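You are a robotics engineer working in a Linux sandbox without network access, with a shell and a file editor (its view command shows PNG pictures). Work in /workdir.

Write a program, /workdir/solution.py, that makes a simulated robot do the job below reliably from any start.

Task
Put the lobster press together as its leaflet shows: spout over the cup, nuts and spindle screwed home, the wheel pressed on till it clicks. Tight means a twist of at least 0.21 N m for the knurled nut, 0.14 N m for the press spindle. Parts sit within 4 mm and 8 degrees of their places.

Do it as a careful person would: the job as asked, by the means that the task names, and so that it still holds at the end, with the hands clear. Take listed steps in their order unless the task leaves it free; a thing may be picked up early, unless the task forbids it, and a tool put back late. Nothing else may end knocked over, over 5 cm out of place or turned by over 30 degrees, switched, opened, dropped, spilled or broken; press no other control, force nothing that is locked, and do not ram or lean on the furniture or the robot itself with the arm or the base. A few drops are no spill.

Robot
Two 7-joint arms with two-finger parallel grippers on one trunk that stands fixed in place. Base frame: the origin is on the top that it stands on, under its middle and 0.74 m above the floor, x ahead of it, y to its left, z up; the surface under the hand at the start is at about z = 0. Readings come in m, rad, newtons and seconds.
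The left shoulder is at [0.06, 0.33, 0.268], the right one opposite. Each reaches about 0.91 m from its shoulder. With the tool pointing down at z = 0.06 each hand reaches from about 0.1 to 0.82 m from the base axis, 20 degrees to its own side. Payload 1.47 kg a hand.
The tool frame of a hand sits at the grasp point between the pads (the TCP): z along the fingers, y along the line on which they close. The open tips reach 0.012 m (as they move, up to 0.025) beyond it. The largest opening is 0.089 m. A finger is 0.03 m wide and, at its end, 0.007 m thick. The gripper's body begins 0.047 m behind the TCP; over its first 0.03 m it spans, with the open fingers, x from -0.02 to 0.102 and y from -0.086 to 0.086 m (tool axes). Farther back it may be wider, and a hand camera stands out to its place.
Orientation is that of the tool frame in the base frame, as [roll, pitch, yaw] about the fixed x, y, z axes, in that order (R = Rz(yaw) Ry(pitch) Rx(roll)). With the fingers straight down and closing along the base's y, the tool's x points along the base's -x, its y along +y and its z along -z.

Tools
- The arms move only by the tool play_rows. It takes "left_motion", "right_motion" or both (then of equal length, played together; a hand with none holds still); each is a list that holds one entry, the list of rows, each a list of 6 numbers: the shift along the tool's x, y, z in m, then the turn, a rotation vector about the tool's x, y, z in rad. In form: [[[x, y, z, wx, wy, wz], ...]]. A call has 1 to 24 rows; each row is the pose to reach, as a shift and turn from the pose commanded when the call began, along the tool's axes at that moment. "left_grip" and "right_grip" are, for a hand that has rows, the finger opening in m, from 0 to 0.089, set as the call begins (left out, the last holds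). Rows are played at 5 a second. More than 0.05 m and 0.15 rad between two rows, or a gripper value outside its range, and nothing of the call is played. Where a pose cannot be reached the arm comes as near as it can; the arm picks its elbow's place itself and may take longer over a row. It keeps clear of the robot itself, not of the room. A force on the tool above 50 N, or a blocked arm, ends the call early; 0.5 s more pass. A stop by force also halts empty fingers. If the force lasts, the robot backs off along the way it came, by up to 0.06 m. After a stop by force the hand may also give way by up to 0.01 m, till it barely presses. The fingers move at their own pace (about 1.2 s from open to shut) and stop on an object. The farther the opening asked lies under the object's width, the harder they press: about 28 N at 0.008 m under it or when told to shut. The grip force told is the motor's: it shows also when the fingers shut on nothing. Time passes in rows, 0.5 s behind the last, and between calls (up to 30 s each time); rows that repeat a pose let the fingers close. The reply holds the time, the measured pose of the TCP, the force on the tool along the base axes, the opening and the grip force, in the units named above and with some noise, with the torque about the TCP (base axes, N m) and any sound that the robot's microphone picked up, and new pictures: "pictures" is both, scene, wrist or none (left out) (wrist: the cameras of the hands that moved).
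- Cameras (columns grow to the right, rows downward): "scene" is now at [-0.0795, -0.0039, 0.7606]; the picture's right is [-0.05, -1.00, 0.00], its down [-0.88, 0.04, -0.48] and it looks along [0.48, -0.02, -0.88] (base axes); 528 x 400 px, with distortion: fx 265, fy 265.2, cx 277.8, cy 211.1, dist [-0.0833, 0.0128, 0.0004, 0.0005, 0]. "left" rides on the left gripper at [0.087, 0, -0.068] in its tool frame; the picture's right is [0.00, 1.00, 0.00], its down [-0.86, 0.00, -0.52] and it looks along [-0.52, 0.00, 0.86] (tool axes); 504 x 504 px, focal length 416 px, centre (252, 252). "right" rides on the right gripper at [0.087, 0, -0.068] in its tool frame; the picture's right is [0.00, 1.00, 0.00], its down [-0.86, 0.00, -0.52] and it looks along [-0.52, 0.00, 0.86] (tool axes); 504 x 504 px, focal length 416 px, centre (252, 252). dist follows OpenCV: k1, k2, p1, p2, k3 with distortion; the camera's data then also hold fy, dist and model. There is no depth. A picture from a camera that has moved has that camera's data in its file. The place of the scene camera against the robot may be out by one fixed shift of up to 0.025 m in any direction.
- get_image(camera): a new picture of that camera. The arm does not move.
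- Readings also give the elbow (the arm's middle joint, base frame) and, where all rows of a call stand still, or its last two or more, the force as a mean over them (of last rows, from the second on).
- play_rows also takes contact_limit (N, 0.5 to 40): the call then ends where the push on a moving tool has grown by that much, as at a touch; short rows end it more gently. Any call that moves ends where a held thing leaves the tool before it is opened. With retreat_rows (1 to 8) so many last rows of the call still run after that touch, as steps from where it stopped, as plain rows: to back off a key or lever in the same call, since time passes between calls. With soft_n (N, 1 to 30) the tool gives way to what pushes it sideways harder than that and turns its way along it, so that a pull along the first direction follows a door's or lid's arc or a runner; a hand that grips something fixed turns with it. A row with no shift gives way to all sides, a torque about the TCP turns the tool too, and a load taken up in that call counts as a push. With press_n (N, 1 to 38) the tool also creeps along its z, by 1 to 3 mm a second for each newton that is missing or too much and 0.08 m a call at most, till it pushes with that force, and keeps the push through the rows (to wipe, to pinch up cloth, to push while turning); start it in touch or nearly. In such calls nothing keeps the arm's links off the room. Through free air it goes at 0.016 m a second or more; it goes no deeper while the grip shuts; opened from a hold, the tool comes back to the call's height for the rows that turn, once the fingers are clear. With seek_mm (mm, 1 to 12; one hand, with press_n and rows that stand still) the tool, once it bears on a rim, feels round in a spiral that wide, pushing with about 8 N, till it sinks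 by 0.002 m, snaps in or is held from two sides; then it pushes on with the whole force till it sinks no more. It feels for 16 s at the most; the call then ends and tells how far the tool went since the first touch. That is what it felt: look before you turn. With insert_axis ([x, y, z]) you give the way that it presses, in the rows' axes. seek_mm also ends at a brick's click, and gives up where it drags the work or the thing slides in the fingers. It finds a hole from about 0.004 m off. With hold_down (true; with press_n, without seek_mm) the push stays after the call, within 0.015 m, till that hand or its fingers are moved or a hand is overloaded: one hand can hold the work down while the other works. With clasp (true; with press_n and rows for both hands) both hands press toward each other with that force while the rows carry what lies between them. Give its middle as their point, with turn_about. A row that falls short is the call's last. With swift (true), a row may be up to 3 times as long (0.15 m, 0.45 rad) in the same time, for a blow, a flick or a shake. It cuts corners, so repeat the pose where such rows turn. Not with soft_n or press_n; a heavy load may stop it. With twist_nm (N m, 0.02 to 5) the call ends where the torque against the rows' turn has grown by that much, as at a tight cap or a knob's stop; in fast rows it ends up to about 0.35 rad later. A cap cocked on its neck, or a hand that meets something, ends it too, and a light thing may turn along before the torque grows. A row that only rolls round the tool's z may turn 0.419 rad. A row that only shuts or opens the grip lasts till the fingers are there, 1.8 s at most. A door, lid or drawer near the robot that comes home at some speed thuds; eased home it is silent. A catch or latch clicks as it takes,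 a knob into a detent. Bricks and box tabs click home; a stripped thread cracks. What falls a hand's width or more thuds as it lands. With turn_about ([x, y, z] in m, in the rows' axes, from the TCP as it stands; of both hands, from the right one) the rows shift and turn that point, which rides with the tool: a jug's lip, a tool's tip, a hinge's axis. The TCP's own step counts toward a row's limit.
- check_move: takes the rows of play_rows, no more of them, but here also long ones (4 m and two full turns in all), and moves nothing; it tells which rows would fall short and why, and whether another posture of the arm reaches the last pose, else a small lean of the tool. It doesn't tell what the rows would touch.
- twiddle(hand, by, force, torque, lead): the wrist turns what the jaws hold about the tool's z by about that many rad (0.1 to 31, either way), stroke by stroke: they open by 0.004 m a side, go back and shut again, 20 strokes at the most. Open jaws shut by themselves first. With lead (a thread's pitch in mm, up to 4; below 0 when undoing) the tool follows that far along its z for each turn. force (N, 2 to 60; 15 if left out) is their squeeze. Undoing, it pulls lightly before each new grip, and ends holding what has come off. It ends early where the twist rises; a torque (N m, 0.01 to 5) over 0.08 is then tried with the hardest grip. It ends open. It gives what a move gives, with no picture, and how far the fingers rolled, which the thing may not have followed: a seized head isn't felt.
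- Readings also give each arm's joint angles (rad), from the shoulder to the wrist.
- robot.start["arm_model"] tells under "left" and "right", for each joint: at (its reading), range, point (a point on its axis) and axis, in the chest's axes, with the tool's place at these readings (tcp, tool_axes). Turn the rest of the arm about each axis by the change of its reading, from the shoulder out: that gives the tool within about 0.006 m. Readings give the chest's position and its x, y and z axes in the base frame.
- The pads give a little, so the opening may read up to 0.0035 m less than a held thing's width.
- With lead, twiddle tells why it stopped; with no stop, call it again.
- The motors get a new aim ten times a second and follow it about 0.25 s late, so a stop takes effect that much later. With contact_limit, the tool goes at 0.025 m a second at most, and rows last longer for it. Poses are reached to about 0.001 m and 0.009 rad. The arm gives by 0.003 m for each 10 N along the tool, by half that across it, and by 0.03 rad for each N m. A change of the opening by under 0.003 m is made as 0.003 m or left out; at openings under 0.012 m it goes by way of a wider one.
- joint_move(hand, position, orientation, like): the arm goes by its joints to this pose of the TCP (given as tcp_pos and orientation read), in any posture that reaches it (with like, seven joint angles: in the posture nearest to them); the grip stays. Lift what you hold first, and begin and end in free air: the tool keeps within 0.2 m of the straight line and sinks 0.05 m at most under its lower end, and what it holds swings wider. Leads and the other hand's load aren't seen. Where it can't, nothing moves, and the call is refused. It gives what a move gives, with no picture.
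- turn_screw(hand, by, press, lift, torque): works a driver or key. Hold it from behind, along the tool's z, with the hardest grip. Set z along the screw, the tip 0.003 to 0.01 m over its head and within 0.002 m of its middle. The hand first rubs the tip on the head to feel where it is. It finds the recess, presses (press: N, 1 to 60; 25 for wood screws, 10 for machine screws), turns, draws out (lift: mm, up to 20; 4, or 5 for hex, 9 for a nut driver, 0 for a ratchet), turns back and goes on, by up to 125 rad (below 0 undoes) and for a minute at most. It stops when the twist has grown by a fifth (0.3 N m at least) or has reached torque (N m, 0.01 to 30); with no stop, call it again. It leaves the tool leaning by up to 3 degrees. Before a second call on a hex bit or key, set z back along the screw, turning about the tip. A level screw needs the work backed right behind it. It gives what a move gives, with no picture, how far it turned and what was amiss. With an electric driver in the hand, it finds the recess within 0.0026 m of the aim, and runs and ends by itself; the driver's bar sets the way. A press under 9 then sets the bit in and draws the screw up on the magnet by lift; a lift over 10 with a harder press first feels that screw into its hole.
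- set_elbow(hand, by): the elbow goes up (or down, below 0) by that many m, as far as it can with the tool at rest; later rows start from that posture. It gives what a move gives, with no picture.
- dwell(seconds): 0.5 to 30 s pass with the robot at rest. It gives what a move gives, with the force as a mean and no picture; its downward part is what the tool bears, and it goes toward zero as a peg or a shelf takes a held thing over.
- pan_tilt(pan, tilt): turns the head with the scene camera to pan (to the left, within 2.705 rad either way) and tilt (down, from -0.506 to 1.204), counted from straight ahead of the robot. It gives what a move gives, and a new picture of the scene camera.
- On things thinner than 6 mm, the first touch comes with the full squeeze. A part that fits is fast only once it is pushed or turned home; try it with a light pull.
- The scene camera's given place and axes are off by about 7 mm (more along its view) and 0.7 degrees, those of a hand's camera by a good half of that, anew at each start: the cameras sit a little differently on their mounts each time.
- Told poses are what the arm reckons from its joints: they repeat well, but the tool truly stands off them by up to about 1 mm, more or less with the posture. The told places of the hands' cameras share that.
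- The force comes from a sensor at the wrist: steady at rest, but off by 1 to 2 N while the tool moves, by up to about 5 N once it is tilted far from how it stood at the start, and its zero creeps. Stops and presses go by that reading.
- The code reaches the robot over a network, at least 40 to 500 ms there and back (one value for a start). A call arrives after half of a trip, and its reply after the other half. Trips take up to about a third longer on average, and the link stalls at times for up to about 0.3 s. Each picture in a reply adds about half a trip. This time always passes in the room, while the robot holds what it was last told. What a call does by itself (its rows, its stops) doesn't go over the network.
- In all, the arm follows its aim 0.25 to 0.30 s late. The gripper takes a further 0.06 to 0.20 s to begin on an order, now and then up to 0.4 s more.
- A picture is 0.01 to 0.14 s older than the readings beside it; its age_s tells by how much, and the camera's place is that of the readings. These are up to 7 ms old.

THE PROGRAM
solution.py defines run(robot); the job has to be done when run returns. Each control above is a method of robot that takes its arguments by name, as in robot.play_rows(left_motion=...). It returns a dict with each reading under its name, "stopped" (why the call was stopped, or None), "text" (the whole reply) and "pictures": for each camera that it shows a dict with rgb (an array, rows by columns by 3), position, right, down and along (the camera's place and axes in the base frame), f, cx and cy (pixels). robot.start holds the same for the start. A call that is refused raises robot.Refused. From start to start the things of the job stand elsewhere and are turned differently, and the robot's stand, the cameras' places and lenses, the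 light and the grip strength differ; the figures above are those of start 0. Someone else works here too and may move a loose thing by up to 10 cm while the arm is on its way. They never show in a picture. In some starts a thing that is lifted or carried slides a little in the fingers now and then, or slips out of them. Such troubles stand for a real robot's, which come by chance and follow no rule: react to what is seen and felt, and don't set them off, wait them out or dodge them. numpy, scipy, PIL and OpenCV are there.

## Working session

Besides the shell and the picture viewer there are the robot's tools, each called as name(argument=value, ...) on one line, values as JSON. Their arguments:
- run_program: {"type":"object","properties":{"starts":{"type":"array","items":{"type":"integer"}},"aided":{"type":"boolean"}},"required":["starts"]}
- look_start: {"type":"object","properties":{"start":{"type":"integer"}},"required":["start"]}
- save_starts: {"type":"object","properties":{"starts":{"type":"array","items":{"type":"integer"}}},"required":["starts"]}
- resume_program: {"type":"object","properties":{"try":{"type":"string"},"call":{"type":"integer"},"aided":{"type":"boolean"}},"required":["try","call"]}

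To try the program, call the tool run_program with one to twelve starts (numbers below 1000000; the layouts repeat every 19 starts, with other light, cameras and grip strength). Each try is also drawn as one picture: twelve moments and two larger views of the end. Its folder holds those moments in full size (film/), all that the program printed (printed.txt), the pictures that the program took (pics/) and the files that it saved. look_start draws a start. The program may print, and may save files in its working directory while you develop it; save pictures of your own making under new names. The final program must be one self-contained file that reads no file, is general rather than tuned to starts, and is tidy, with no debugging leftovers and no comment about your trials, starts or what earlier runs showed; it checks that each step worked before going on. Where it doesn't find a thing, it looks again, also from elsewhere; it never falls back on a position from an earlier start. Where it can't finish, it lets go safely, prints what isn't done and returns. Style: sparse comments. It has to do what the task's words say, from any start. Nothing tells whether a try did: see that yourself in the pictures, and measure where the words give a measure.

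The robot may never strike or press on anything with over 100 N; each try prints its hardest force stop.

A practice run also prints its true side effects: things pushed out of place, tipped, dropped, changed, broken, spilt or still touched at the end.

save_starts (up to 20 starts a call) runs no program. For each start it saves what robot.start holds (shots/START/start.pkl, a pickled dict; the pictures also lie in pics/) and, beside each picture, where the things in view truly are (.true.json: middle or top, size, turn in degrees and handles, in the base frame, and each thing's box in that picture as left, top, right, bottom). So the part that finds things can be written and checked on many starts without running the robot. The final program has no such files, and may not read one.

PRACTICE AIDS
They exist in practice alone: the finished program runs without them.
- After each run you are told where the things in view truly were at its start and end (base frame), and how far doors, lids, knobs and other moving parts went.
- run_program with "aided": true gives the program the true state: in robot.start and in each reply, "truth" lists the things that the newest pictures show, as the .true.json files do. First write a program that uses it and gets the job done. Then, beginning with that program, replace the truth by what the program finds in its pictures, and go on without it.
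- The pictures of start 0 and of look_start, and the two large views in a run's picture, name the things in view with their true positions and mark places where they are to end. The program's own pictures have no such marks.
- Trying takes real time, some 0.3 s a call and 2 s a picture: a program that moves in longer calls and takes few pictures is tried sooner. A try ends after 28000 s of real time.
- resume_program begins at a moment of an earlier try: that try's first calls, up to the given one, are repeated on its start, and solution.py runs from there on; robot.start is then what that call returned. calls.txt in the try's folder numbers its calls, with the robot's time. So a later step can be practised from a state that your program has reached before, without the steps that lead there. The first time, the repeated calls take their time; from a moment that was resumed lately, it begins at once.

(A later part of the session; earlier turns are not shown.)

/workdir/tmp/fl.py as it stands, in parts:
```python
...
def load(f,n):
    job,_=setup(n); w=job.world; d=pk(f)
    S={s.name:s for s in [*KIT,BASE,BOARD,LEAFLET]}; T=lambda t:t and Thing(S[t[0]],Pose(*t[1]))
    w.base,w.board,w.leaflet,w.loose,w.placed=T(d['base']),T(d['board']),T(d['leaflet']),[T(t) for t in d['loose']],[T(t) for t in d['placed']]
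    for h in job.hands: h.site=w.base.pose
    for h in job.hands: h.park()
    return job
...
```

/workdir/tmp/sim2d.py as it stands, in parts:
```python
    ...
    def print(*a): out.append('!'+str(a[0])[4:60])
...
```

```bash
cd /workdir && awk '/# 468/{f=1} f' runs/041_start12/log.txt | grep -v "^  travel\|unsteady\|swing\|twiddle" | cut -c1-200 | head -50; grep -h "shove\|SHOVE" runs/041_start{2,5,18}/log.txt | cut -c1-200
```

```text
!! The spindle: can't be grasped as it lies. # 468
  search views 77 78 cpu 3.166 t 1283.9 [('spindle', [364.6, 26.2, 13.3], 1.312, 0.721)] missing []
!! The spindle: can't be grasped as it lies. # 475
  search views 79 80 cpu 2.954 t 1296.6 [('spindle', [365.2, 26.4, 15.2], 1.302, 0.755)] missing []
SHOVE? spindle [0.0785, 0.0222, 0.0152] [-0.17, 0.949, 0.2654]
== shove spindle left [0.3676, -0.0175, 0.0382] [0.3815, 0.046, 0.0382] # 481
    shoved # 486 t 1316.0 [0.9, -0.4, 0.7] [-1.0, 3.0, 2.0] F [0.7, 0.3, 0.4] gap 0.0 []
!! The spindle: had to be pushed elsewhere first. # 487
  search views 81 82 cpu 3.538 t 1330.1 [('spindle', [367.9, 73.4, 13.8], 1.571, 0.722)] missing []
!! The spindle: can't be grasped as it lies. # 495
  search views 83 84 cpu 3.501 t 1343.7 [('spindle', [367.9, 73.8, 13.3], 1.603, 0.752)] missing []
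!! The spindle: can't be grasped as it lies. # 501
  search views 85 86 cpu 3.312 t 1358.4 [('spindle', [368.2, 73.4, 13.5], 1.609, 0.705)] missing []
SHOVE? spindle [0.0816, 0.0691, 0.0135] [-0.5081, 0.8605, -0.0385]
== shove spindle left [0.3601, 0.042, 0.0358] [0.3763, 0.1049, 0.0358] # 507
    shoved # 512 t 1375.6 [-0.2, -0.2, 0.5] [-5.0, 2.0, -1.0] F [-0.1, 0.5, 0.4] gap 0.0 []
!! The spindle: had to be pushed elsewhere first. # 513
  search views 87 88 cpu 2.882 t 1391.1 [('spindle', [386.8, 117.5, 13.3], 1.571, 0.688)] missing []
== spindle left cost 3.098 lean 1.0 True # 521
   confirm [0.5881, -0.1844, 0.5086] 0.694 [0.6945] 1.571 1.0 89
   confirm [0.0834, -0.1411, 0.0147] 0.623 [0.6777, 0.5655] 1.571 1.0 90
    gripped # 530 t 1410.2 [0.6, 0.2, 0.3] [-3.0, 2.0, 1.0] F [-0.7, 0.2, 0.9] gap 27.7 []
   inhand [-0.1458, -0.0748, 0.1118] [0.0841, -0.5056, -0.0858] 0.543 12.612 91
   inhand [-6.7, -0.1, 5.1] [-1.2, -20.1, 2.4] 0.636 25.603 91
   TRUE-before [0.2147, 0.6932, -0.6791] TRUE-est [6.9, 0.8, -5.8] tilt true 2 est 1.3
    entered # 541 t 1429.3 [-0.2, -0.1, 21.7] [-3.0, 1.0, -6.0] F [-0.4, 1.3, 0.0] gap 27.7 ['stopped in row 4']
    sought # 542 t 1446.7 [0.1, 3.2, 21.0] [2.0, -2.0, -17.0] F [-2.3, -0.6, 7.1] gap 27.7 ['the left tool went since the first touch: [0.0002, 0.0035, -0.0004]']
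   inhand [0.0681, -0.0089, 0.0617] [-0.6353, -0.8026, 0.979] 0.547 13.918 92
   inhand [4.3, -0.1, -3.6] [1.7, 16.7, -2.4] 0.581 17.708 92
   TRUE-before [6.3, 0.2, -5.5] TRUE-est [6.3, 0.2, -5.6] tilt true 1 est 0.3
    entered # 550 t 1456.1 [0.1, -0.0, 21.1] [-2.0, -3.0, 1.0] F [-0.3, 0.8, -0.4] gap 27.7 ['stopped in row 4']
    sought # 551 t 1473.4 [-2.9, -0.2, 21.1] [-2.0, -6.0, -21.0] F [0.0, -1.5, 5.4] gap 27.7 ['the left tool went since the first touch: [-0.0029, 0.0004, 0.0]']
   inhand [0.0298, 0.0134, 0.0003] [-0.4781, -0.7507, 0.701] 0.527 11.2 93
   inhand [0.0415, 0.0327, -0.5537] [-0.8, -47.5, 1.0] 0.645 25.473 93
   TRUE-before [6.4, 0.4, -5.7] TRUE-est [6.3, 0.4, -5.2] tilt true 1 est 2.4
    entered # 560 t 1483.8 [-0.7, -0.2, 20.9] [-1.0, 4.0, 2.0] F [-0.6, 0.9, -0.1] gap 27.7 ['stopped in row 4']
    sought # 561 t 1501.2 [-3.0, 1.3, 20.7] [-5.0, 2.0, -4.0] F [-1.4, -2.6, 7.5] gap 27.7 ['the left tool went since the first touch: [-0.0026, 0.0014, -0.0002]']
!! The spindle: doesn't go into its place. # 562
   inhand [0.2161, 0.0329, -0.2364] [-0.2, -1.3, 0.2] 0.487 5.618 94
   inhand [4.4, -0.0, -3.4] [0.4, 16.7, -0.6] 0.671 27.947 94
   TRUE-before [6.2, 0.5, -5.5] TRUE-est [1.8, 0.5, -2.1] tilt true 75 est 74.7
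== spindle left cost 2.195 lean 1.0 True # 573
   confirm [-1.9, 1.3, 0.1] 0.755 [0.7552] 1.292 1.0 95
   confirm [0.092, 0.1204, -0.312] 0.692 [0.7313, 0.6427] 1.292 1.0 96
    gripped # 582 t 1535.9 [0.2, -0.3, 0.0] [-2.0, -1.0, 0.0] F [-0.8, 0.7, -0.3] gap 27.7 []
   inhand [-0.5535, -0.0848, 0.3482] [0.3342, -0.5151, -0.5516] 0.542 12.015 97
   inhand [-7.5, -0.1, 5.9] [-0.3, -128.7, 0.7] 0.549 14.339 97
   TRUE-before [0.9355, 0.159, -0.739] TRUE-est [1.5, 0.2, -1.1] tilt true 0 est 0.1
    entered # 590 t 1549.4 [-0.1, -0.2, 8.6] [2.0, 1.0, 0.0] F [0.8, 0.5, -1.3] gap 27.7 []
    slid # 592 t 1552.3 [0.3, -0.0, 1.3] [-2.0, 2.0, -0.0] F [1.0, -0.1, -0.5] gap 27.7 ['stopped in row 5']
SHOVE? spindle [0.1052, -0.0308, 0.0144] [0.6587, 0.7524, -0.0001]
== shove spindle right [0.4935, -0.272, 0.0354] [0.4892, -0.2072, 0.0354] # 445
    shoved # 450 t 1267.1 [-0.3, -0.7, -0.1] [1.0, 0.0, -0.0] F [0.0, -0.3, 0.8] gap 0.0 []
SHOVE? column [0.0785, -0.0532, 0.0112] [0.0414, -0.9991, 0.0001]
== shove column right [0.4715, -0.1722, 0.0319] [0.4742, -0.2371, 0.0319] # 293
    shoved # 298 t 636.5 [0.4, -0.6, 0.7] [1.0, 0.0, -0.0] F [0.5, 0.0, -0.2] gap 0.0 []
SHOVE? foot [0.1206, -0.0408, 0.0088] [-0.0002, 0.0001, 1.0]
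== shove foot right [0.5142, -0.1063, 0.0314] [0.4942, -0.1682, 0.0314] # 190
    shoved # 195 t 401.5 [0.1, -0.0, 0.2] [-0.0, -0.0, 1.0] F [0.0, 0.0, 0.4] gap 0.0 []
SHOVE? nut [0.1318, -0.0011, 0.0156] [-0.0063, 0.5006, 0.8656]
== shove nut right [0.5147, -0.141, 0.0356] [0.5132, -0.026, 0.0356] # 410
    shoved # 417 t 968.2 [-0.1, -0.3, 0.6] [-2.0, 2.0, -1.0] F [0.1, -0.6, 0.4] gap 0.0 []
SHOVE? spindle [0.0644, -0.0198, 0.0271] [-0.499, -0.0719, 0.8636]
== shove spindle right [0.4591, -0.1608, 0.0385] [0.4591, -0.0958, 0.0385] # 615
    shoved # 620 t 1514.8 [0.8, -0.0, 0.2] [-4.0, 7.0, -8.0] F [2.8, -2.5, 3.0] gap 0.0 []
SHOVE? spindle [0.133, 0.0427, 0.0133] [-0.3719, 0.9283, -0.0002]
== shove spindle right [0.512, -0.091, 0.0364] [0.5117, 0.124, 0.0364] # 673
    shoved # 679 t 1664.6 [-0.1, 0.2, -0.2] [-1.0, 2.0, 1.0] F [-0.2, -0.5, 1.0] gap 0.0 []
SHOVE? spindle [0.1399, 0.2333, 0.0137] [-0.244, 0.9698, -0.0004]
== shove spindle left [0.5297, 0.1745, 0.0493] [0.4963, 0.1187, 0.0493] # 711
    shoved # 718 t 1757.7 [5.8, 9.0, 3.6] [-3.0, -8.0, 0.0] F [0.2, -0.1, 0.2] gap 0.0 ['stopped in row 1']
SHOVE? spindle [0.1224, 0.1999, 0.0148] [-0.6953, 0.7178, -0.0365]
== shove spindle left [0.5174, 0.1206, 0.05] [0.4569, 0.0967, 0.05] # 756
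    shoved # 762 t 1848.4 [1.7, -2.1, 4.6] [-5.0, -15.0, 0.0] F [2.0, -1.8, 8.0] gap 0.0 []
```

```bash
cd /workdir && grep -E "^ *(38[3-9]|39[0-9]|40[0-3])\b" runs/041_start8/calls.txt | cut -c1-220; cat > tmp/n3.py <<'EOF'
import pickle,numpy as np
from PIL import Image
ims=[]
for k in (67,68,69,70):
    d=pickle.load(open(f'runs/041_start8/v{k:03d}.pkl','rb')); s=d['state']
    print(k,d['call'],s['left_tcp_pos'],s['left_orientation'],s['left_elbow'],s['left_finger_gap'],s['left_contact_force'])
    ims.append(Image.fromarray(d['rgb']).resize((400,400)))
M=Image.new('RGB',(1600,400)); [M.paste(im,(400*i,0)) for i,im in enumerate(ims)]; M.save('tmp/n1.png')
EOF
python tmp/n3.py; diff <(grep -A3 "^MAST" tmp/src_bak12/e_world.py) <(grep -A3 "^MAST" src/e_world.py)
```

```text
383 982.3 s get_image
384 984.8 s joint_move
385 986.5 s play_rows
386 988.2 s play_rows
387 988.5 s get_image
388 992.5 s play_rows
389 992.9 s get_image
390 995.4 s play_rows
391 997.5 s play_rows
392 1000.9 s play_rows
393 1005.5 s joint_move
394 1006.8 s play_rows
395 1007.1 s get_image
396 1011.1 s play_rows
397 1011.4 s get_image
398 1013.8 s play_rows
399 1015.4 s play_rows
400 1017.5 s play_rows
401 1021.2 s play_rows
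402 1024.1 s joint_move
403 1026.6 s joint_move
67 387 [0.4256, 0.077, 0.1388] [3.14, 0.0, -1.044] [0.112, 0.2942, 0.5589] 0.0357 [-0.1, 0.0, 0.4]
68 389 [0.4256, 0.0771, 0.0679] [3.14, 0.0, -1.052] [0.1459, 0.2701, 0.5461] 0.0357 [-0.2, -0.2, 0.2]
69 395 [0.4253, 0.0769, 0.1436] [-3.138, 0.003, 2.091] [0.11, 0.296, 0.5601] 0.0357 [-0.3, 0.0, 0.1]
70 397 [0.4252, 0.0781, 0.0744] [3.138, 0.005, 2.091] [0.1421, 0.2739, 0.5491] 0.0357 [-0.5, 0.1, 0.2]
1c1,2
< MAST = Thing(Shape("mast", [Lathe([(0, 0), (57, 0), (57, 100), (0, 100)]), Block((-100, -26, 75), (86, 26, 125)),
---
> MAST = Thing(Shape("mast", [Lathe([(0, 0), (53, 0), (53, 60), (42, 60), (42, 100), (0, 100)]),
>                             Block((-100, -26, 75), (86, 26, 125)),
4d4
< SIDE_WALL, BACK_WALL, BENCH_END = -0.595, 0.36, 0.62
```

View /workdir/tmp/n1.png

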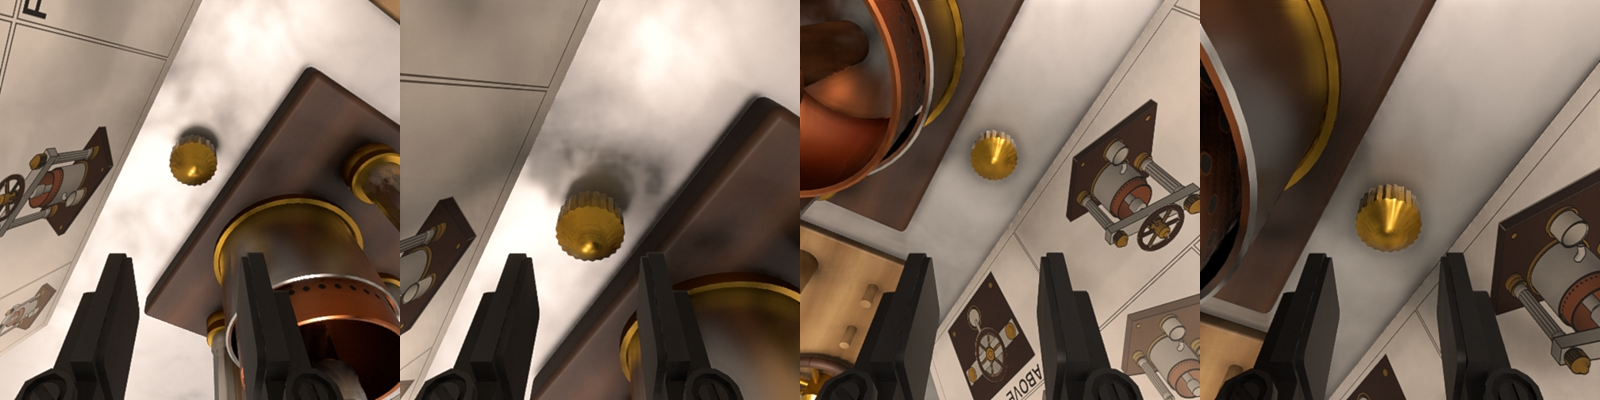

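```bash
cd /workdir && python dev/final.py && cp solution.py tmp/final_v3.py && rm -rf tmp/src_bak14 && cp -r src tmp/src_bak14 && grep -n "#" solution.py | grep -v '"#"' | cut -c1-150
```

```text
2510 lines; longest 126 ; over 130: [] ; comments 15 docstrings 118
109:# ---------------------------------------------------------------- shapes (given in mm)
353:# ---------------------------------------------------------------- the press (sizes in mm)
431:# ---------------------------------------------------------------- pictures
684:# ---------------------------------------------------------------- arms
686:# Link, place at zero joint angles (from the foot of the right arm) and radius, in mm.
783:# ---------------------------------------------------------------- what is where
789:# The room as seen from the press, which is fixed to the bench: side wall, back wall, end of the bench.
874:# ---------------------------------------------------------------- moving a hand
1245:# ---------------------------------------------------------------- telling parts in pictures
1250:# Flipped about this height (mm), a part looks much the same.
1458:# ---------------------------------------------------------------- finding things
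1740:# ---------------------------------------------------------------- choosing a grasp
1742:# Cost, point between the pads, width there and how far the tips reach past that point (mm).
1759:# Costs: above the first a plan is awkward, above the second out of the question.
2089:# ---------------------------------------------------------------- the job
```

run_program(starts=[156,157,158,159,160,161,162,163,164,165,166,167])

```text
start 156: the program ran to its end; ended at 1498 s after 456 calls; force stops 0; side effects: none; picture: runs/042_start156/film.png
truly, at the start (base frame, m): juice pot middle [0.351, 0.14, 0.033], turned 13.0 degrees; strainer basket middle [0.499, 0.331, 0.041], turned 79.0 degrees; press ram middle [0.19, -0.07, 0.049], turned -10.0 degrees; sauce cup middle [0.118, 0.195, 0.016], turned 47.0 degrees; fluted column middle [0.446, -0.228, 0.058], turned -90.0 degrees; fluted column middle [0.446, -0.288, 0.058], turned -90.0 degrees; press bridge middle [0.28, -0.308, 0.017], turned -90.0 degrees; knurled nut middle [0.393, -0.178, 0.013], turned -76.0 degrees; knurled nut middle [0.289, -0.457, 0.013], turned 94.0 degrees; press spindle middle [0.388, -0.228, 0.038], turned -90.0 degrees; hand wheel middle [0.418, -0.363, 0.022], turned -90.0 degrees; parts board middle [0.366, -0.308, 0.019], turned -90.0 degrees; lobster press leaflet middle [0.596, -0.016, 0.133], turned -89.0 degrees
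truly, at the end (base frame, m): juice pot middle [0.372, -0.046, 0.053], turned -90.0 degrees; strainer basket middle [0.387, -0.046, 0.065], turned 108.0 degrees; press ram middle [0.388, -0.046, 0.077], turned -10.0 degrees; sauce cup middle [0.304, -0.045, 0.036], turned 75.0 degrees; column foot middle [0.386, 0.033, 0.029], turned 36.0 degrees; fluted column middle [0.386, 0.034, 0.088], turned -90.0 degrees; column foot middle [0.386, -0.126, 0.029], turned 44.0 degrees; fluted column middle [0.386, -0.126, 0.088], turned -90.0 degrees; press bridge middle [0.387, -0.047, 0.147], turned -90.0 degrees; knurled nut middle [0.386, -0.126, 0.168], turned -99.0 degrees; knurled nut middle [0.386, 0.034, 0.168], turned 63.0 degrees; press spindle middle [0.387, -0.047, 0.157], turned -126.0 degrees; hand wheel middle [0.387, -0.047, 0.185], turned -90.0 degrees; parts board middle [0.366, -0.308, 0.019], turned -90.0 degrees
The press is put together.

start 157: the program ran to its end; ended at 1515 s after 530 calls; force stops 0; side effects: none; picture: runs/042_start157/film.png
truly, at the start (base frame, m): juice pot middle [0.429, -0.01, 0.033], turned -72.0 degrees; strainer basket middle [0.348, 0.153, 0.041], turned 45.0 degrees; press ram middle [0.231, -0.111, 0.049], turned -124.0 degrees; sauce cup middle [0.175, -0.019, 0.016], turned 162.0 degrees; column foot middle [0.454, -0.343, 0.013], turned 122.0 degrees; fluted column middle [0.461, -0.393, 0.058], turned -93.0 degrees; fluted column middle [0.458, -0.453, 0.058], turned -93.0 degrees; knurled nut middle [0.213, -0.322, 0.013], turned 156.0 degrees; knurled nut middle [0.299, -0.503, 0.021], turned -53.0 degrees; press spindle middle [0.224, -0.202, 0.029], turned 144.0 degrees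; hand wheel middle [0.49, -0.577, 0.02], turned -115.0 degrees; parts board middle [0.377, -0.469, 0.019], turned -93.0 degrees
truly, at the end (base frame, m): juice pot middle [0.372, -0.196, 0.053], turned -89.0 degrees; strainer basket middle [0.387, -0.196, 0.065], turned 74.0 degrees; press ram middle [0.388, -0.196, 0.077], turned -122.0 degrees; sauce cup middle [0.304, -0.197, 0.036], turned 121.0 degrees; column foot middle [0.386, -0.275, 0.029], turned 61.0 degrees; fluted column middle [0.386, -0.115, 0.088], turned -94.0 degrees; column foot middle [0.385, -0.116, 0.029], turned -118.0 degrees; fluted column middle [0.386, -0.275, 0.088], turned -95.0 degrees; press bridge middle [0.386, -0.195, 0.147], turned -90.0 degrees; knurled nut middle [0.386, -0.276, 0.168], turned -146.0 degrees; knurled nut middle [0.386, -0.116, 0.168], turned -72.0 degrees; press spindle middle [0.386, -0.195, 0.157], turned 157.0 degrees; hand wheel middle [0.386, -0.195, 0.185], turned -30.0 degrees; parts board middle [0.377, -0.469, 0.019], turned -93.0 degrees; spinach layer middle [0.314, 0.54, 0.013], turned -90.0 degrees
The foot: had to be set down elsewhere first.
The wheel: had to be set down elsewhere first.
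The wheel: is no longer where it was.
The wheel: had to be set down elsewhere first.
The press is put together.

start 158: the program ran to its end; ended at 1360 s after 451 calls; force stops 0; side effects: none; picture: runs/042_start158/film.png
truly, at the start (base frame, m): juice pot middle [0.428, 0.18, 0.033], turned 95.0 degrees; strainer basket middle [0.503, 0.389, 0.041], turned -150.0 degrees; press ram middle [0.246, 0.208, 0.049], turned -46.0 degrees; sauce cup middle [0.157, -0.034, 0.016], turned 68.0 degrees; column foot middle [0.148, 0.08, 0.009], turned -90.0 degrees; fluted column middle [0.446, -0.178, 0.058], turned -90.0 degrees; column foot middle [0.45, -0.125, 0.009], turned 167.0 degrees; fluted column middle [0.446, -0.238, 0.058], turned -90.0 degrees; press bridge middle [0.218, -0.305, 0.014], turned 64.0 degrees; knurled nut middle [0.297, -0.443, 0.013], turned -123.0 degrees; knurled nut middle [0.172, -0.153, 0.013], turned 13.0 degrees; press spindle middle [0.224, 0.107, 0.029], turned -148.0 degrees; hand wheel middle [0.418, -0.313, 0.022], turned -90.0 degrees; parts board middle [0.366, -0.258, 0.019], turned -90.0 degrees; lobster press leaflet middle [0.616, -0.002, 0.133], turned -92.0 degrees
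truly, at the end (base frame, m): juice pot middle [0.371, 0.003, 0.053], turned -90.0 degrees; strainer basket middle [0.386, 0.004, 0.065], turned 149.0 degrees; press ram middle [0.386, 0.005, 0.077], turned -46.0 degrees; sauce cup middle [0.303, 0.004, 0.036], turned 48.0 degrees; column foot middle [0.386, 0.084, 0.029], turned 60.0 degrees; fluted column middle [0.386, 0.084, 0.088], turned -90.0 degrees; column foot middle [0.386, -0.076, 0.029], turned -53.0 degrees; fluted column middle [0.387, -0.076, 0.088], turned -90.0 degrees; press bridge middle [0.386, 0.004, 0.147], turned 90.0 degrees; knurled nut middle [0.386, -0.076, 0.168], turned -167.0 degrees; knurled nut middle [0.386, 0.084, 0.168], turned -51.0 degrees; press spindle middle [0.386, 0.004, 0.157], turned -72.0 degrees; hand wheel middle [0.386, 0.004, 0.185], turned -90.0 degrees; parts board middle [0.366, -0.258, 0.019], turned -90.0 degrees
The foot: had to be set down elsewhere first.
The press is put together.

start 159: the program ran to its end; ended at 1336 s after 439 calls; force stops 0; side effects: none; picture: runs/042_start159/film.png
truly, at the start (base frame, m): juice pot middle [0.352, 0.157, 0.033], turned -173.0 degrees; strainer basket middle [0.529, 0.218, 0.041], turned -80.0 degrees; press ram middle [0.357, 0.338, 0.049], turned 87.0 degrees; sauce cup middle [0.237, 0.173, 0.016], turned -66.0 degrees; column foot middle [0.191, -0.049, 0.009], turned 27.0 degrees; fluted column middle [0.446, -0.232, 0.058], turned -90.0 degrees; column foot middle [0.251, 0.075, 0.009], turned -151.0 degrees; fluted column middle [0.446, -0.292, 0.058], turned -90.0 degrees; press bridge middle [0.297, -0.452, 0.015], turned 78.0 degrees; knurled nut middle [0.159, -0.11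, 0.013], turned 159.0 degrees; knurled nut middle [0.244, -0.112, 0.013], turned 49.0 degrees; press spindle middle [0.39, -0.512, 0.029], turned 105.0 degrees; hand wheel middle [0.507, -0.393, 0.015], turned 98.0 degrees; lobster press leaflet middle [0.597, -0.072, 0.133], turned -88.0 degrees; parts board middle [0.366, -0.313, 0.019], turned -90.0 degrees
truly, at the end (base frame, m): juice pot middle [0.371, -0.046, 0.053], turned -90.0 degrees; strainer basket middle [0.386, -0.046, 0.065], turned -50.0 degrees; press ram middle [0.387, -0.046, 0.077], turned 97.0 degrees; sauce cup middle [0.304, -0.047, 0.036], turned -76.0 degrees; column foot middle [0.386, 0.035, 0.029], turned 148.0 degrees; fluted column middle [0.386, 0.034, 0.088], turned -88.0 degrees; column foot middle [0.387, -0.126, 0.029], turned -71.0 degrees; fluted column middle [0.386, -0.125, 0.088], turned -87.0 degrees; press bridge middle [0.386, -0.046, 0.147], turned 90.0 degrees; knurled nut middle [0.386, -0.126, 0.168], turned 136.0 degrees; knurled nut middle [0.386, 0.034, 0.168], turned 27.0 degrees; press spindle middle [0.386, -0.046, 0.157], turned 68.0 degrees; hand wheel middle [0.386, -0.046, 0.185], turned 90.0 degrees; parts board middle [0.366, -0.313, 0.019], turned -90.0 degrees
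The pot: is no longer where it was.
The press is put together.

start 160: the program ran to its end; ended at 1423 s after 466 calls; force stops 0; side effects: none; picture: runs/042_start160/film.png
truly, at the start (base frame, m): juice pot middle [0.348, 0.274, 0.033], turned 18.0 degrees; strainer basket middle [0.352, 0.436, 0.041], turned -67.0 degrees; press ram middle [0.218, 0.399, 0.049], turned 106.0 degrees; sauce cup middle [0.126, 0.214, 0.016], turned 148.0 degrees; column foot middle [0.122, -0.095, 0.009], turned 87.0 degrees; fluted column middle [0.396, -0.078, 0.058], turned -90.0 degrees; column foot middle [0.321, -0.021, 0.009], turned -77.0 degrees; fluted column middle [0.396, -0.138, 0.058], turned -90.0 degrees; press bridge middle [0.164, -0.252, 0.009], turned -75.0 degrees; knurled nut middle [0.132, 0.049, 0.013], turned 166.0 degrees; knurled nut middle [0.278, -0.329, 0.013], turned -172.0 degrees; press spindle middle [0.188, 0.074, 0.029], turned -27.0 degrees; hand wheel middle [0.393, -0.234, 0.022], turned 112.0 degrees; lobster press leaflet middle [0.557, 0.073, 0.133], turned -89.0 degrees; parts board middle [0.316, -0.158, 0.019], turned -90.0 degrees
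truly, at the end (base frame, m): juice pot middle [0.322, 0.105, 0.053], turned -91.0 degrees; strainer basket middle [0.336, 0.104, 0.065], turned -88.0 degrees; press ram middle [0.337, 0.105, 0.077], turned 147.0 degrees; sauce cup middle [0.254, 0.104, 0.036], turned 128.0 degrees; column foot middle [0.335, 0.024, 0.029], turned -21.0 degrees; fluted column middle [0.336, 0.184, 0.088], turned -90.0 degrees; column foot middle [0.336, 0.185, 0.029], turned -67.0 degrees; fluted column middle [0.336, 0.024, 0.088], turned -90.0 degrees; press bridge middle [0.336, 0.104, 0.147], turned 90.0 degrees; knurled nut middle [0.336, 0.184, 0.168], turned 144.0 degrees; knurled nut middle [0.336, 0.024, 0.168], turned 166.0 degrees; press spindle middle [0.336, 0.104, 0.157], turned -96.0 degrees; hand wheel middle [0.336, 0.104, 0.185], turned 90.0 degrees
The foot: slipped out of the fingers.
The press is put together.

start 161: the program ran to its end; ended at 1516 s after 533 calls; force stops 0; side effects: none; picture: runs/042_start161/film.png
truly, at the start (base frame, m): juice pot middle [0.372, 0.355, 0.033], turned -131.0 degrees; strainer basket middle [0.233, 0.303, 0.041], turned 0.0 degrees; press ram middle [0.062, 0.111, 0.049], turned 147.0 degrees; sauce cup middle [0.225, 0.215, 0.016], turned -134.0 degrees; fluted column middle [0.346, -0.128, 0.058], turned -90.0 degrees; column foot middle [0.364, -0.021, 0.009], turned -105.0 degrees; fluted column middle [0.346, -0.188, 0.058], turned -90.0 degrees; press bridge middle [0.186, -0.185, 0.017], turned -69.0 degrees; knurled nut middle [0.152, 0.07, 0.013], turned 91.0 degrees; knurled nut middle [0.102, -0.112, 0.013], turned 58.0 degrees; press spindle middle [0.047, -0.22, 0.029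], turned 160.0 degrees; hand wheel middle [0.495, -0.302, 0.014], turned 106.0 degrees; lobster press leaflet middle [0.521, 0.013, 0.133], turned -92.0 degrees; parts board middle [0.266, -0.208, 0.019], turned -90.0 degrees
truly, at the end (base frame, m): juice pot middle [0.272, 0.056, 0.053], turned -91.0 degrees; strainer basket middle [0.288, 0.054, 0.065], turned -21.0 degrees; press ram middle [0.288, 0.053, 0.077], turned 147.0 degrees; sauce cup middle [0.205, 0.053, 0.036], turned -72.0 degrees; column foot middle [0.286, -0.026, 0.029], turned -154.0 degrees; fluted column middle [0.286, 0.134, 0.088], turned -88.0 degrees; column foot middle [0.286, 0.133, 0.029], turned -115.0 degrees; fluted column middle [0.286, -0.026, 0.088], turned -91.0 degrees; press bridge middle [0.286, 0.053, 0.147], turned -90.0 degrees; knurled nut middle [0.286, -0.026, 0.168], turned 68.0 degrees; knurled nut middle [0.286, 0.134, 0.168], turned 24.0 degrees; press spindle middle [0.286, 0.053, 0.157], turned -77.0 degrees; hand wheel middle [0.286, 0.053, 0.185], turned 91.0 degrees
The part beside the press: the fingers met something.
The spindle: slipped out of the fingers.
The spindle: there is no clear way for the arm.
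The press is put together.

start 162: the program ran to its end; ended at 1447 s after 474 calls; force stops 0; side effects: none; picture: runs/042_start162/film.png
truly, at the start (base frame, m): juice pot middle [0.444, 0.296, 0.033], turned -69.0 degrees; strainer basket middle [0.474, 0.447, 0.041], turned 81.0 degrees; press ram middle [0.218, 0.422, 0.049], turned 60.0 degrees; sauce cup middle [0.207, 0.229, 0.016], turned -177.0 degrees; column foot middle [0.244, 0.124, 0.009], turned 12.0 degrees; fluted column middle [0.446, -0.078, 0.058], turned -90.0 degrees; column foot middle [0.478, 0.002, 0.009], turned 66.0 degrees; fluted column middle [0.446, -0.138, 0.058], turned -90.0 degrees; press bridge middle [0.221, -0.174, 0.014], turned -127.0 degrees; knurled nut middle [0.279, -0.046, 0.021], turned -150.0 degrees; knurled nut middle [0.326, -0.306, 0.013], turned 155.0 degrees; press spindle middle [0.403, -0.125, 0.037], turned -32.0 degrees; hand wheel middle [0.494, -0.252, 0.015], turned 12.0 degrees; parts board middle [0.366, -0.158, 0.019], turned -90.0 degrees; lobster press leaflet middle [0.631, 0.132, 0.133], turned -91.0 degrees
truly, at the end (base frame, m): juice pot middle [0.372, 0.103, 0.053], turned -90.0 degrees; strainer basket middle [0.387, 0.104, 0.065], turned 67.0 degrees; press ram middle [0.386, 0.104, 0.077], turned 60.0 degrees; sauce cup middle [0.304, 0.104, 0.036], turned -126.0 degrees; column foot middle [0.386, 0.185, 0.029], turned -47.0 degrees; fluted column middle [0.387, 0.024, 0.088], turned -86.0 degrees; column foot middle [0.387, 0.024, 0.029], turned -5.0 degrees; fluted column middle [0.386, 0.184, 0.088], turned -90.0 degrees; press bridge middle [0.386, 0.103, 0.147], turned -90.0 degrees; knurled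 nut middle [0.386, 0.184, 0.168], turned -168.0 degrees; knurled nut middle [0.386, 0.024, 0.168], turned 127.0 degrees; press spindle middle [0.386, 0.103, 0.157], turned -27.0 degrees; hand wheel middle [0.386, 0.103, 0.185], turned 30.0 degrees; parts board middle [0.366, -0.158, 0.019], turned -90.0 degrees
The basket: slipped out of the fingers.
The ram: slipped out of the fingers.
The foot: had to be set down elsewhere first.
The press is put together.

start 163: the program ran to its end; ended at 1377 s after 456 calls; force stops 0; side effects: none; picture: runs/042_start163/film.png
truly, at the start (base frame, m): juice pot middle [0.302, 0.256, 0.033], turned 84.0 degrees; strainer basket middle [0.445, 0.374, 0.041], turned 180.0 degrees; press ram middle [0.183, 0.45, 0.049], turned 61.0 degrees; sauce cup middle [0.47, 0.114, 0.016], turned -129.0 degrees; column foot middle [0.209, 0.138, 0.009], turned -166.0 degrees; fluted column middle [0.446, -0.078, 0.058], turned -90.0 degrees; column foot middle [0.389, -0.346, 0.009], turned 56.0 degrees; fluted column middle [0.446, -0.138, 0.058], turned -90.0 degrees; press bridge middle [0.146, -0.048, 0.009], turned 64.0 degrees; knurled nut middle [0.187, -0.248, 0.013], turned 124.0 degrees; knurled nut middle [0.243, -0.336, 0.013], turned -133.0 degrees; press spindle middle [0.351, -0.013, 0.029], turned 82.0 degrees; hand wheel middle [0.418, -0.213, 0.022], turned -90.0 degrees; parts board middle [0.366, -0.158, 0.019], turned -90.0 degrees; lobster press leaflet middle [0.628, 0.133, 0.133], turned -89.0 degrees
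truly, at the end (base frame, m): juice pot middle [0.371, 0.105, 0.053], turned -91.0 degrees; strainer basket middle [0.386, 0.104, 0.065], turned -160.0 degrees; press ram middle [0.386, 0.104, 0.077], turned 41.0 degrees; sauce cup middle [0.305, 0.104, 0.036], turned -129.0 degrees; column foot middle [0.385, 0.184, 0.029], turned -25.0 degrees; fluted column middle [0.386, 0.184, 0.088], turned -71.0 degrees; column foot middle [0.386, 0.025, 0.029], turned -94.0 degrees; fluted column middle [0.387, 0.024, 0.088], turned -90.0 degrees; press bridge middle [0.386, 0.104, 0.147], turned 90.0 degrees; knurled nut middle [0.386, 0.184, 0.168], turned 101.0 degrees; knurled nut middle [0.386, 0.024, 0.168], turned -154.0 degrees; press spindle middle [0.386, 0.104, 0.157], turned 116.0 degrees; hand wheel middle [0.386, 0.104, 0.185], turned -90.0 degrees; parts board middle [0.366, -0.158, 0.019], turned -90.0 degrees
The nut: is no longer where it was.
The press is put together.

start 164: the program ran to its end; ended at 1462 s after 479 calls; force stops 0; side effects: none; picture: runs/042_start164/film.png
truly, at the start (base frame, m): juice pot middle [0.281, 0.189, 0.033], turned 90.0 degrees; strainer basket middle [0.403, 0.323, 0.041], turned -60.0 degrees; press ram middle [0.201, 0.344, 0.049], turned -96.0 degrees; sauce cup middle [0.06, 0.182, 0.016], turned -81.0 degrees; column foot middle [0.269, -0.309, 0.017], turned 3.0 degrees; fluted column middle [0.335, -0.17, 0.058], turned -90.0 degrees; fluted column middle [0.335, -0.23, 0.058], turned -90.0 degrees; press bridge middle [0.169, -0.25, 0.017], turned -90.0 degrees; knurled nut middle [0.226, -0.22, 0.021], turned -138.0 degrees; knurled nut middle [0.058, -0.215, 0.013], turned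 136.0 degrees; press spindle middle [0.392, -0.005, 0.029], turned 153.0 degrees; hand wheel middle [0.375, -0.332, 0.02], turned 71.0 degrees; lobster press leaflet middle [0.529, -0.028, 0.133], turned -89.0 degrees; parts board middle [0.255, -0.25, 0.019], turned -90.0 degrees
truly, at the end (base frame, m): juice pot middle [0.272, 0.005, 0.053], turned -91.0 degrees; strainer basket middle [0.286, 0.004, 0.065], turned -80.0 degrees; press ram middle [0.286, 0.004, 0.077], turned -98.0 degrees; sauce cup middle [0.204, 0.005, 0.036], turned -21.0 degrees; column foot middle [0.285, 0.084, 0.029], turned 132.0 degrees; fluted column middle [0.285, -0.076, 0.088], turned -87.0 degrees; column foot middle [0.286, -0.076, 0.029], turned 44.0 degrees; fluted column middle [0.286, 0.084, 0.088], turned -90.0 degrees; press bridge middle [0.286, 0.003, 0.147], turned -90.0 degrees; knurled nut middle [0.286, 0.084, 0.168], turned -179.0 degrees; knurled nut middle [0.286, -0.076, 0.168], turned 101.0 degrees; press spindle middle [0.286, 0.003, 0.157], turned -153.0 degrees; hand wheel middle [0.286, 0.003, 0.185], turned 90.0 degrees
The ram: slipped out of the fingers.
The foot: has to wait till the column is moved.
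The nut: is no longer where it was.
The press is put together.

start 165: the program ran to its end; ended at 1234 s after 431 calls; force stops 0; side effects: none; picture: runs/042_start165/film.png
truly, at the start (base frame, m): juice pot middle [0.452, 0.333, 0.033], turned 3.0 degrees; strainer basket middle [0.179, 0.466, 0.041], turned 109.0 degrees; press ram middle [0.179, 0.101, 0.049], turned 26.0 degrees; sauce cup middle [0.352, 0.331, 0.016], turned 131.0 degrees; column foot middle [0.641, -0.192, 0.009], turned -103.0 degrees; fluted column middle [0.446, -0.078, 0.058], turned -90.0 degrees; column foot middle [0.164, 0.009, 0.009], turned -22.0 degrees; fluted column middle [0.446, -0.138, 0.058], turned -90.0 degrees; press bridge middle [0.33, -0.328, 0.009], turned -14.0 degrees; knurled nut middle [0.354, -0.019, 0.013], turned 19.0 degrees; knurled nut middle [0.156, -0.101, 0.013], turned -73.0 degrees; press spindle middle [0.456, 0.126, 0.029], turned -15.0 degrees; hand wheel middle [0.418, -0.213, 0.022], turned -90.0 degrees; parts board middle [0.366, -0.158, 0.019], turned -90.0 degrees; lobster press leaflet middle [0.62, 0.102, 0.133], turned -91.0 degrees
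truly, at the end (base frame, m): juice pot middle [0.371, 0.104, 0.053], turned -91.0 degrees; strainer basket middle [0.386, 0.104, 0.065], turned 111.0 degrees; press ram middle [0.386, 0.105, 0.077], turned 26.0 degrees; sauce cup middle [0.305, 0.104, 0.036], turned 131.0 degrees; column foot middle [0.386, 0.025, 0.029], turned -104.0 degrees; fluted column middle [0.387, 0.184, 0.088], turned -90.0 degrees; column foot middle [0.386, 0.185, 0.029], turned 48.0 degrees; fluted column middle [0.386, 0.025, 0.088], turned -90.0 degrees; press bridge middle [0.386, 0.103, 0.147], turned -90.0 degrees; knurled nut middle [0.386, 0.024, 0.168], turned -6.0 degrees; knurled nut middle [0.386, 0.184, 0.168], turned -94.0 degrees; press spindle middle [0.386, 0.103, 0.157], turned 38.0 degrees; hand wheel middle [0.386, 0.103, 0.185], turned -90.0 degrees; parts board middle [0.366, -0.158, 0.019], turned -90.0 degrees
The press is put together.

start 166: the program ran to its end; ended at 1056 s after 365 calls; force stops 0; side effects: none; picture: runs/042_start166/film.png
truly, at the start (base frame, m): juice pot middle [0.343, 0.31, 0.033], turned -104.0 degrees; strainer basket middle [0.397, 0.493, 0.041], turned 89.0 degrees; press ram middle [0.276, 0.444, 0.049], turned -118.0 degrees; sauce cup middle [0.185, 0.244, 0.016], turned 94.0 degrees; column foot middle [0.155, 0.008, 0.009], turned 130.0 degrees; fluted column middle [0.396, -0.078, 0.058], turned -90.0 degrees; column foot middle [0.191, 0.083, 0.009], turned -40.0 degrees; fluted column middle [0.396, -0.138, 0.058], turned -90.0 degrees; press bridge middle [0.23, -0.158, 0.017], turned -90.0 degrees; knurled nut middle [0.442, -0.031, 0.013], turned -54.0 degrees; knurled nut middle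 [0.206, -0.294, 0.013], turned 13.0 degrees; press spindle middle [0.275, -0.201, 0.037], turned 12.0 degrees; hand wheel middle [0.395, -0.231, 0.022], turned -70.0 degrees; parts board middle [0.316, -0.158, 0.019], turned -90.0 degrees; lobster press leaflet middle [0.566, 0.221, 0.133], turned -92.0 degrees
truly, at the end (base frame, m): juice pot middle [0.322, 0.103, 0.053], turned -92.0 degrees; strainer basket middle [0.337, 0.101, 0.065], turned 43.0 degrees; press ram middle [0.337, 0.1, 0.077], turned -116.0 degrees; sauce cup middle [0.253, 0.104, 0.036], turned 64.0 degrees; column foot middle [0.155, 0.008, 0.009], turned 130.0 degrees; fluted column middle [0.396, -0.078, 0.058], turned -90.0 degrees; column foot middle [0.191, 0.083, 0.009], turned -40.0 degrees; fluted column middle [0.396, -0.138, 0.058], turned -90.0 degrees; press bridge middle [0.23, -0.158, 0.017], turned -90.0 degrees; knurled nut middle [0.442, -0.031, 0.013], turned -54.0 degrees; knurled nut middle [0.206, -0.294, 0.013], turned 13.0 degrees; press spindle middle [0.275, -0.201, 0.037], turned 12.0 degrees; hand wheel middle [0.395, -0.231, 0.022], turned -70.0 degrees
The ram: doesn't sit right.
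The ram: is no longer where it was.
Giving up: the ram is not in sight.
Not done: ram, foot, foot, column, column, bridge, nut, nut, spindle, wheel.

start 167: the program ran to its end; ended at 1314 s after 468 calls; force stops 0; side effects: none; picture: runs/042_start167/film.png
truly, at the start (base frame, m): juice pot middle [0.416, 0.292, 0.033], turned -87.0 degrees; strainer basket middle [0.474, 0.476, 0.041], turned -45.0 degrees; press ram middle [0.177, 0.261, 0.049], turned 169.0 degrees; sauce cup middle [0.239, 0.034, 0.016], turned -20.0 degrees; column foot middle [0.304, -0.059, 0.017], turned -95.0 degrees; fluted column middle [0.446, -0.078, 0.058], turned -90.0 degrees; column foot middle [0.359, -0.333, 0.009], turned 167.0 degrees; fluted column middle [0.446, -0.138, 0.058], turned -90.0 degrees; press bridge middle [0.253, -0.203, 0.017], turned -72.0 degrees; knurled nut middle [0.484, -0.021, 0.013], turned -131.0 degrees; knurled nut middle [0.37, -0.19, 0.021], turned -137.0 degrees; press spindle middle [0.121, -0.018, 0.029], turned -171.0 degrees; hand wheel middle [0.475, -0.245, 0.022], turned -174.0 degrees; parts board middle [0.366, -0.158, 0.019], turned -90.0 degrees; lobster press leaflet middle [0.627, 0.13, 0.133], turned -89.0 degrees
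truly, at the end (base frame, m): juice pot middle [0.371, 0.103, 0.053], turned -90.0 degrees; strainer basket middle [0.386, 0.103, 0.065], turned -45.0 degrees; press ram middle [0.387, 0.103, 0.077], turned -158.0 degrees; sauce cup middle [0.303, 0.104, 0.036], turned -20.0 degrees; column foot middle [0.386, 0.184, 0.029], turned -141.0 degrees; fluted column middle [0.385, 0.184, 0.088], turned -90.0 degrees; column foot middle [0.386, 0.025, 0.029], turned 167.0 degrees; fluted column middle [0.386, 0.025, 0.088], turned -90.0 degrees; press bridge middle [0.386, 0.103, 0.147], turned -90.0 degrees; knurled nut middle [0.386, 0.024, 0.168], turned -132.0 degrees; knurled nut middle [0.386, 0.184, 0.168], turned -158.0 degrees; press spindle middle [0.386, 0.103, 0.157], turned 134.0 degrees; hand wheel middle [0.386, 0.103, 0.185], turned -150.0 degrees; parts board middle [0.366, -0.158, 0.019], turned -90.0 degrees
The foot: slipped out of the fingers.
The bridge: is no longer where it was.
The nut: slipped out of the fingers.
The press is put together.
```

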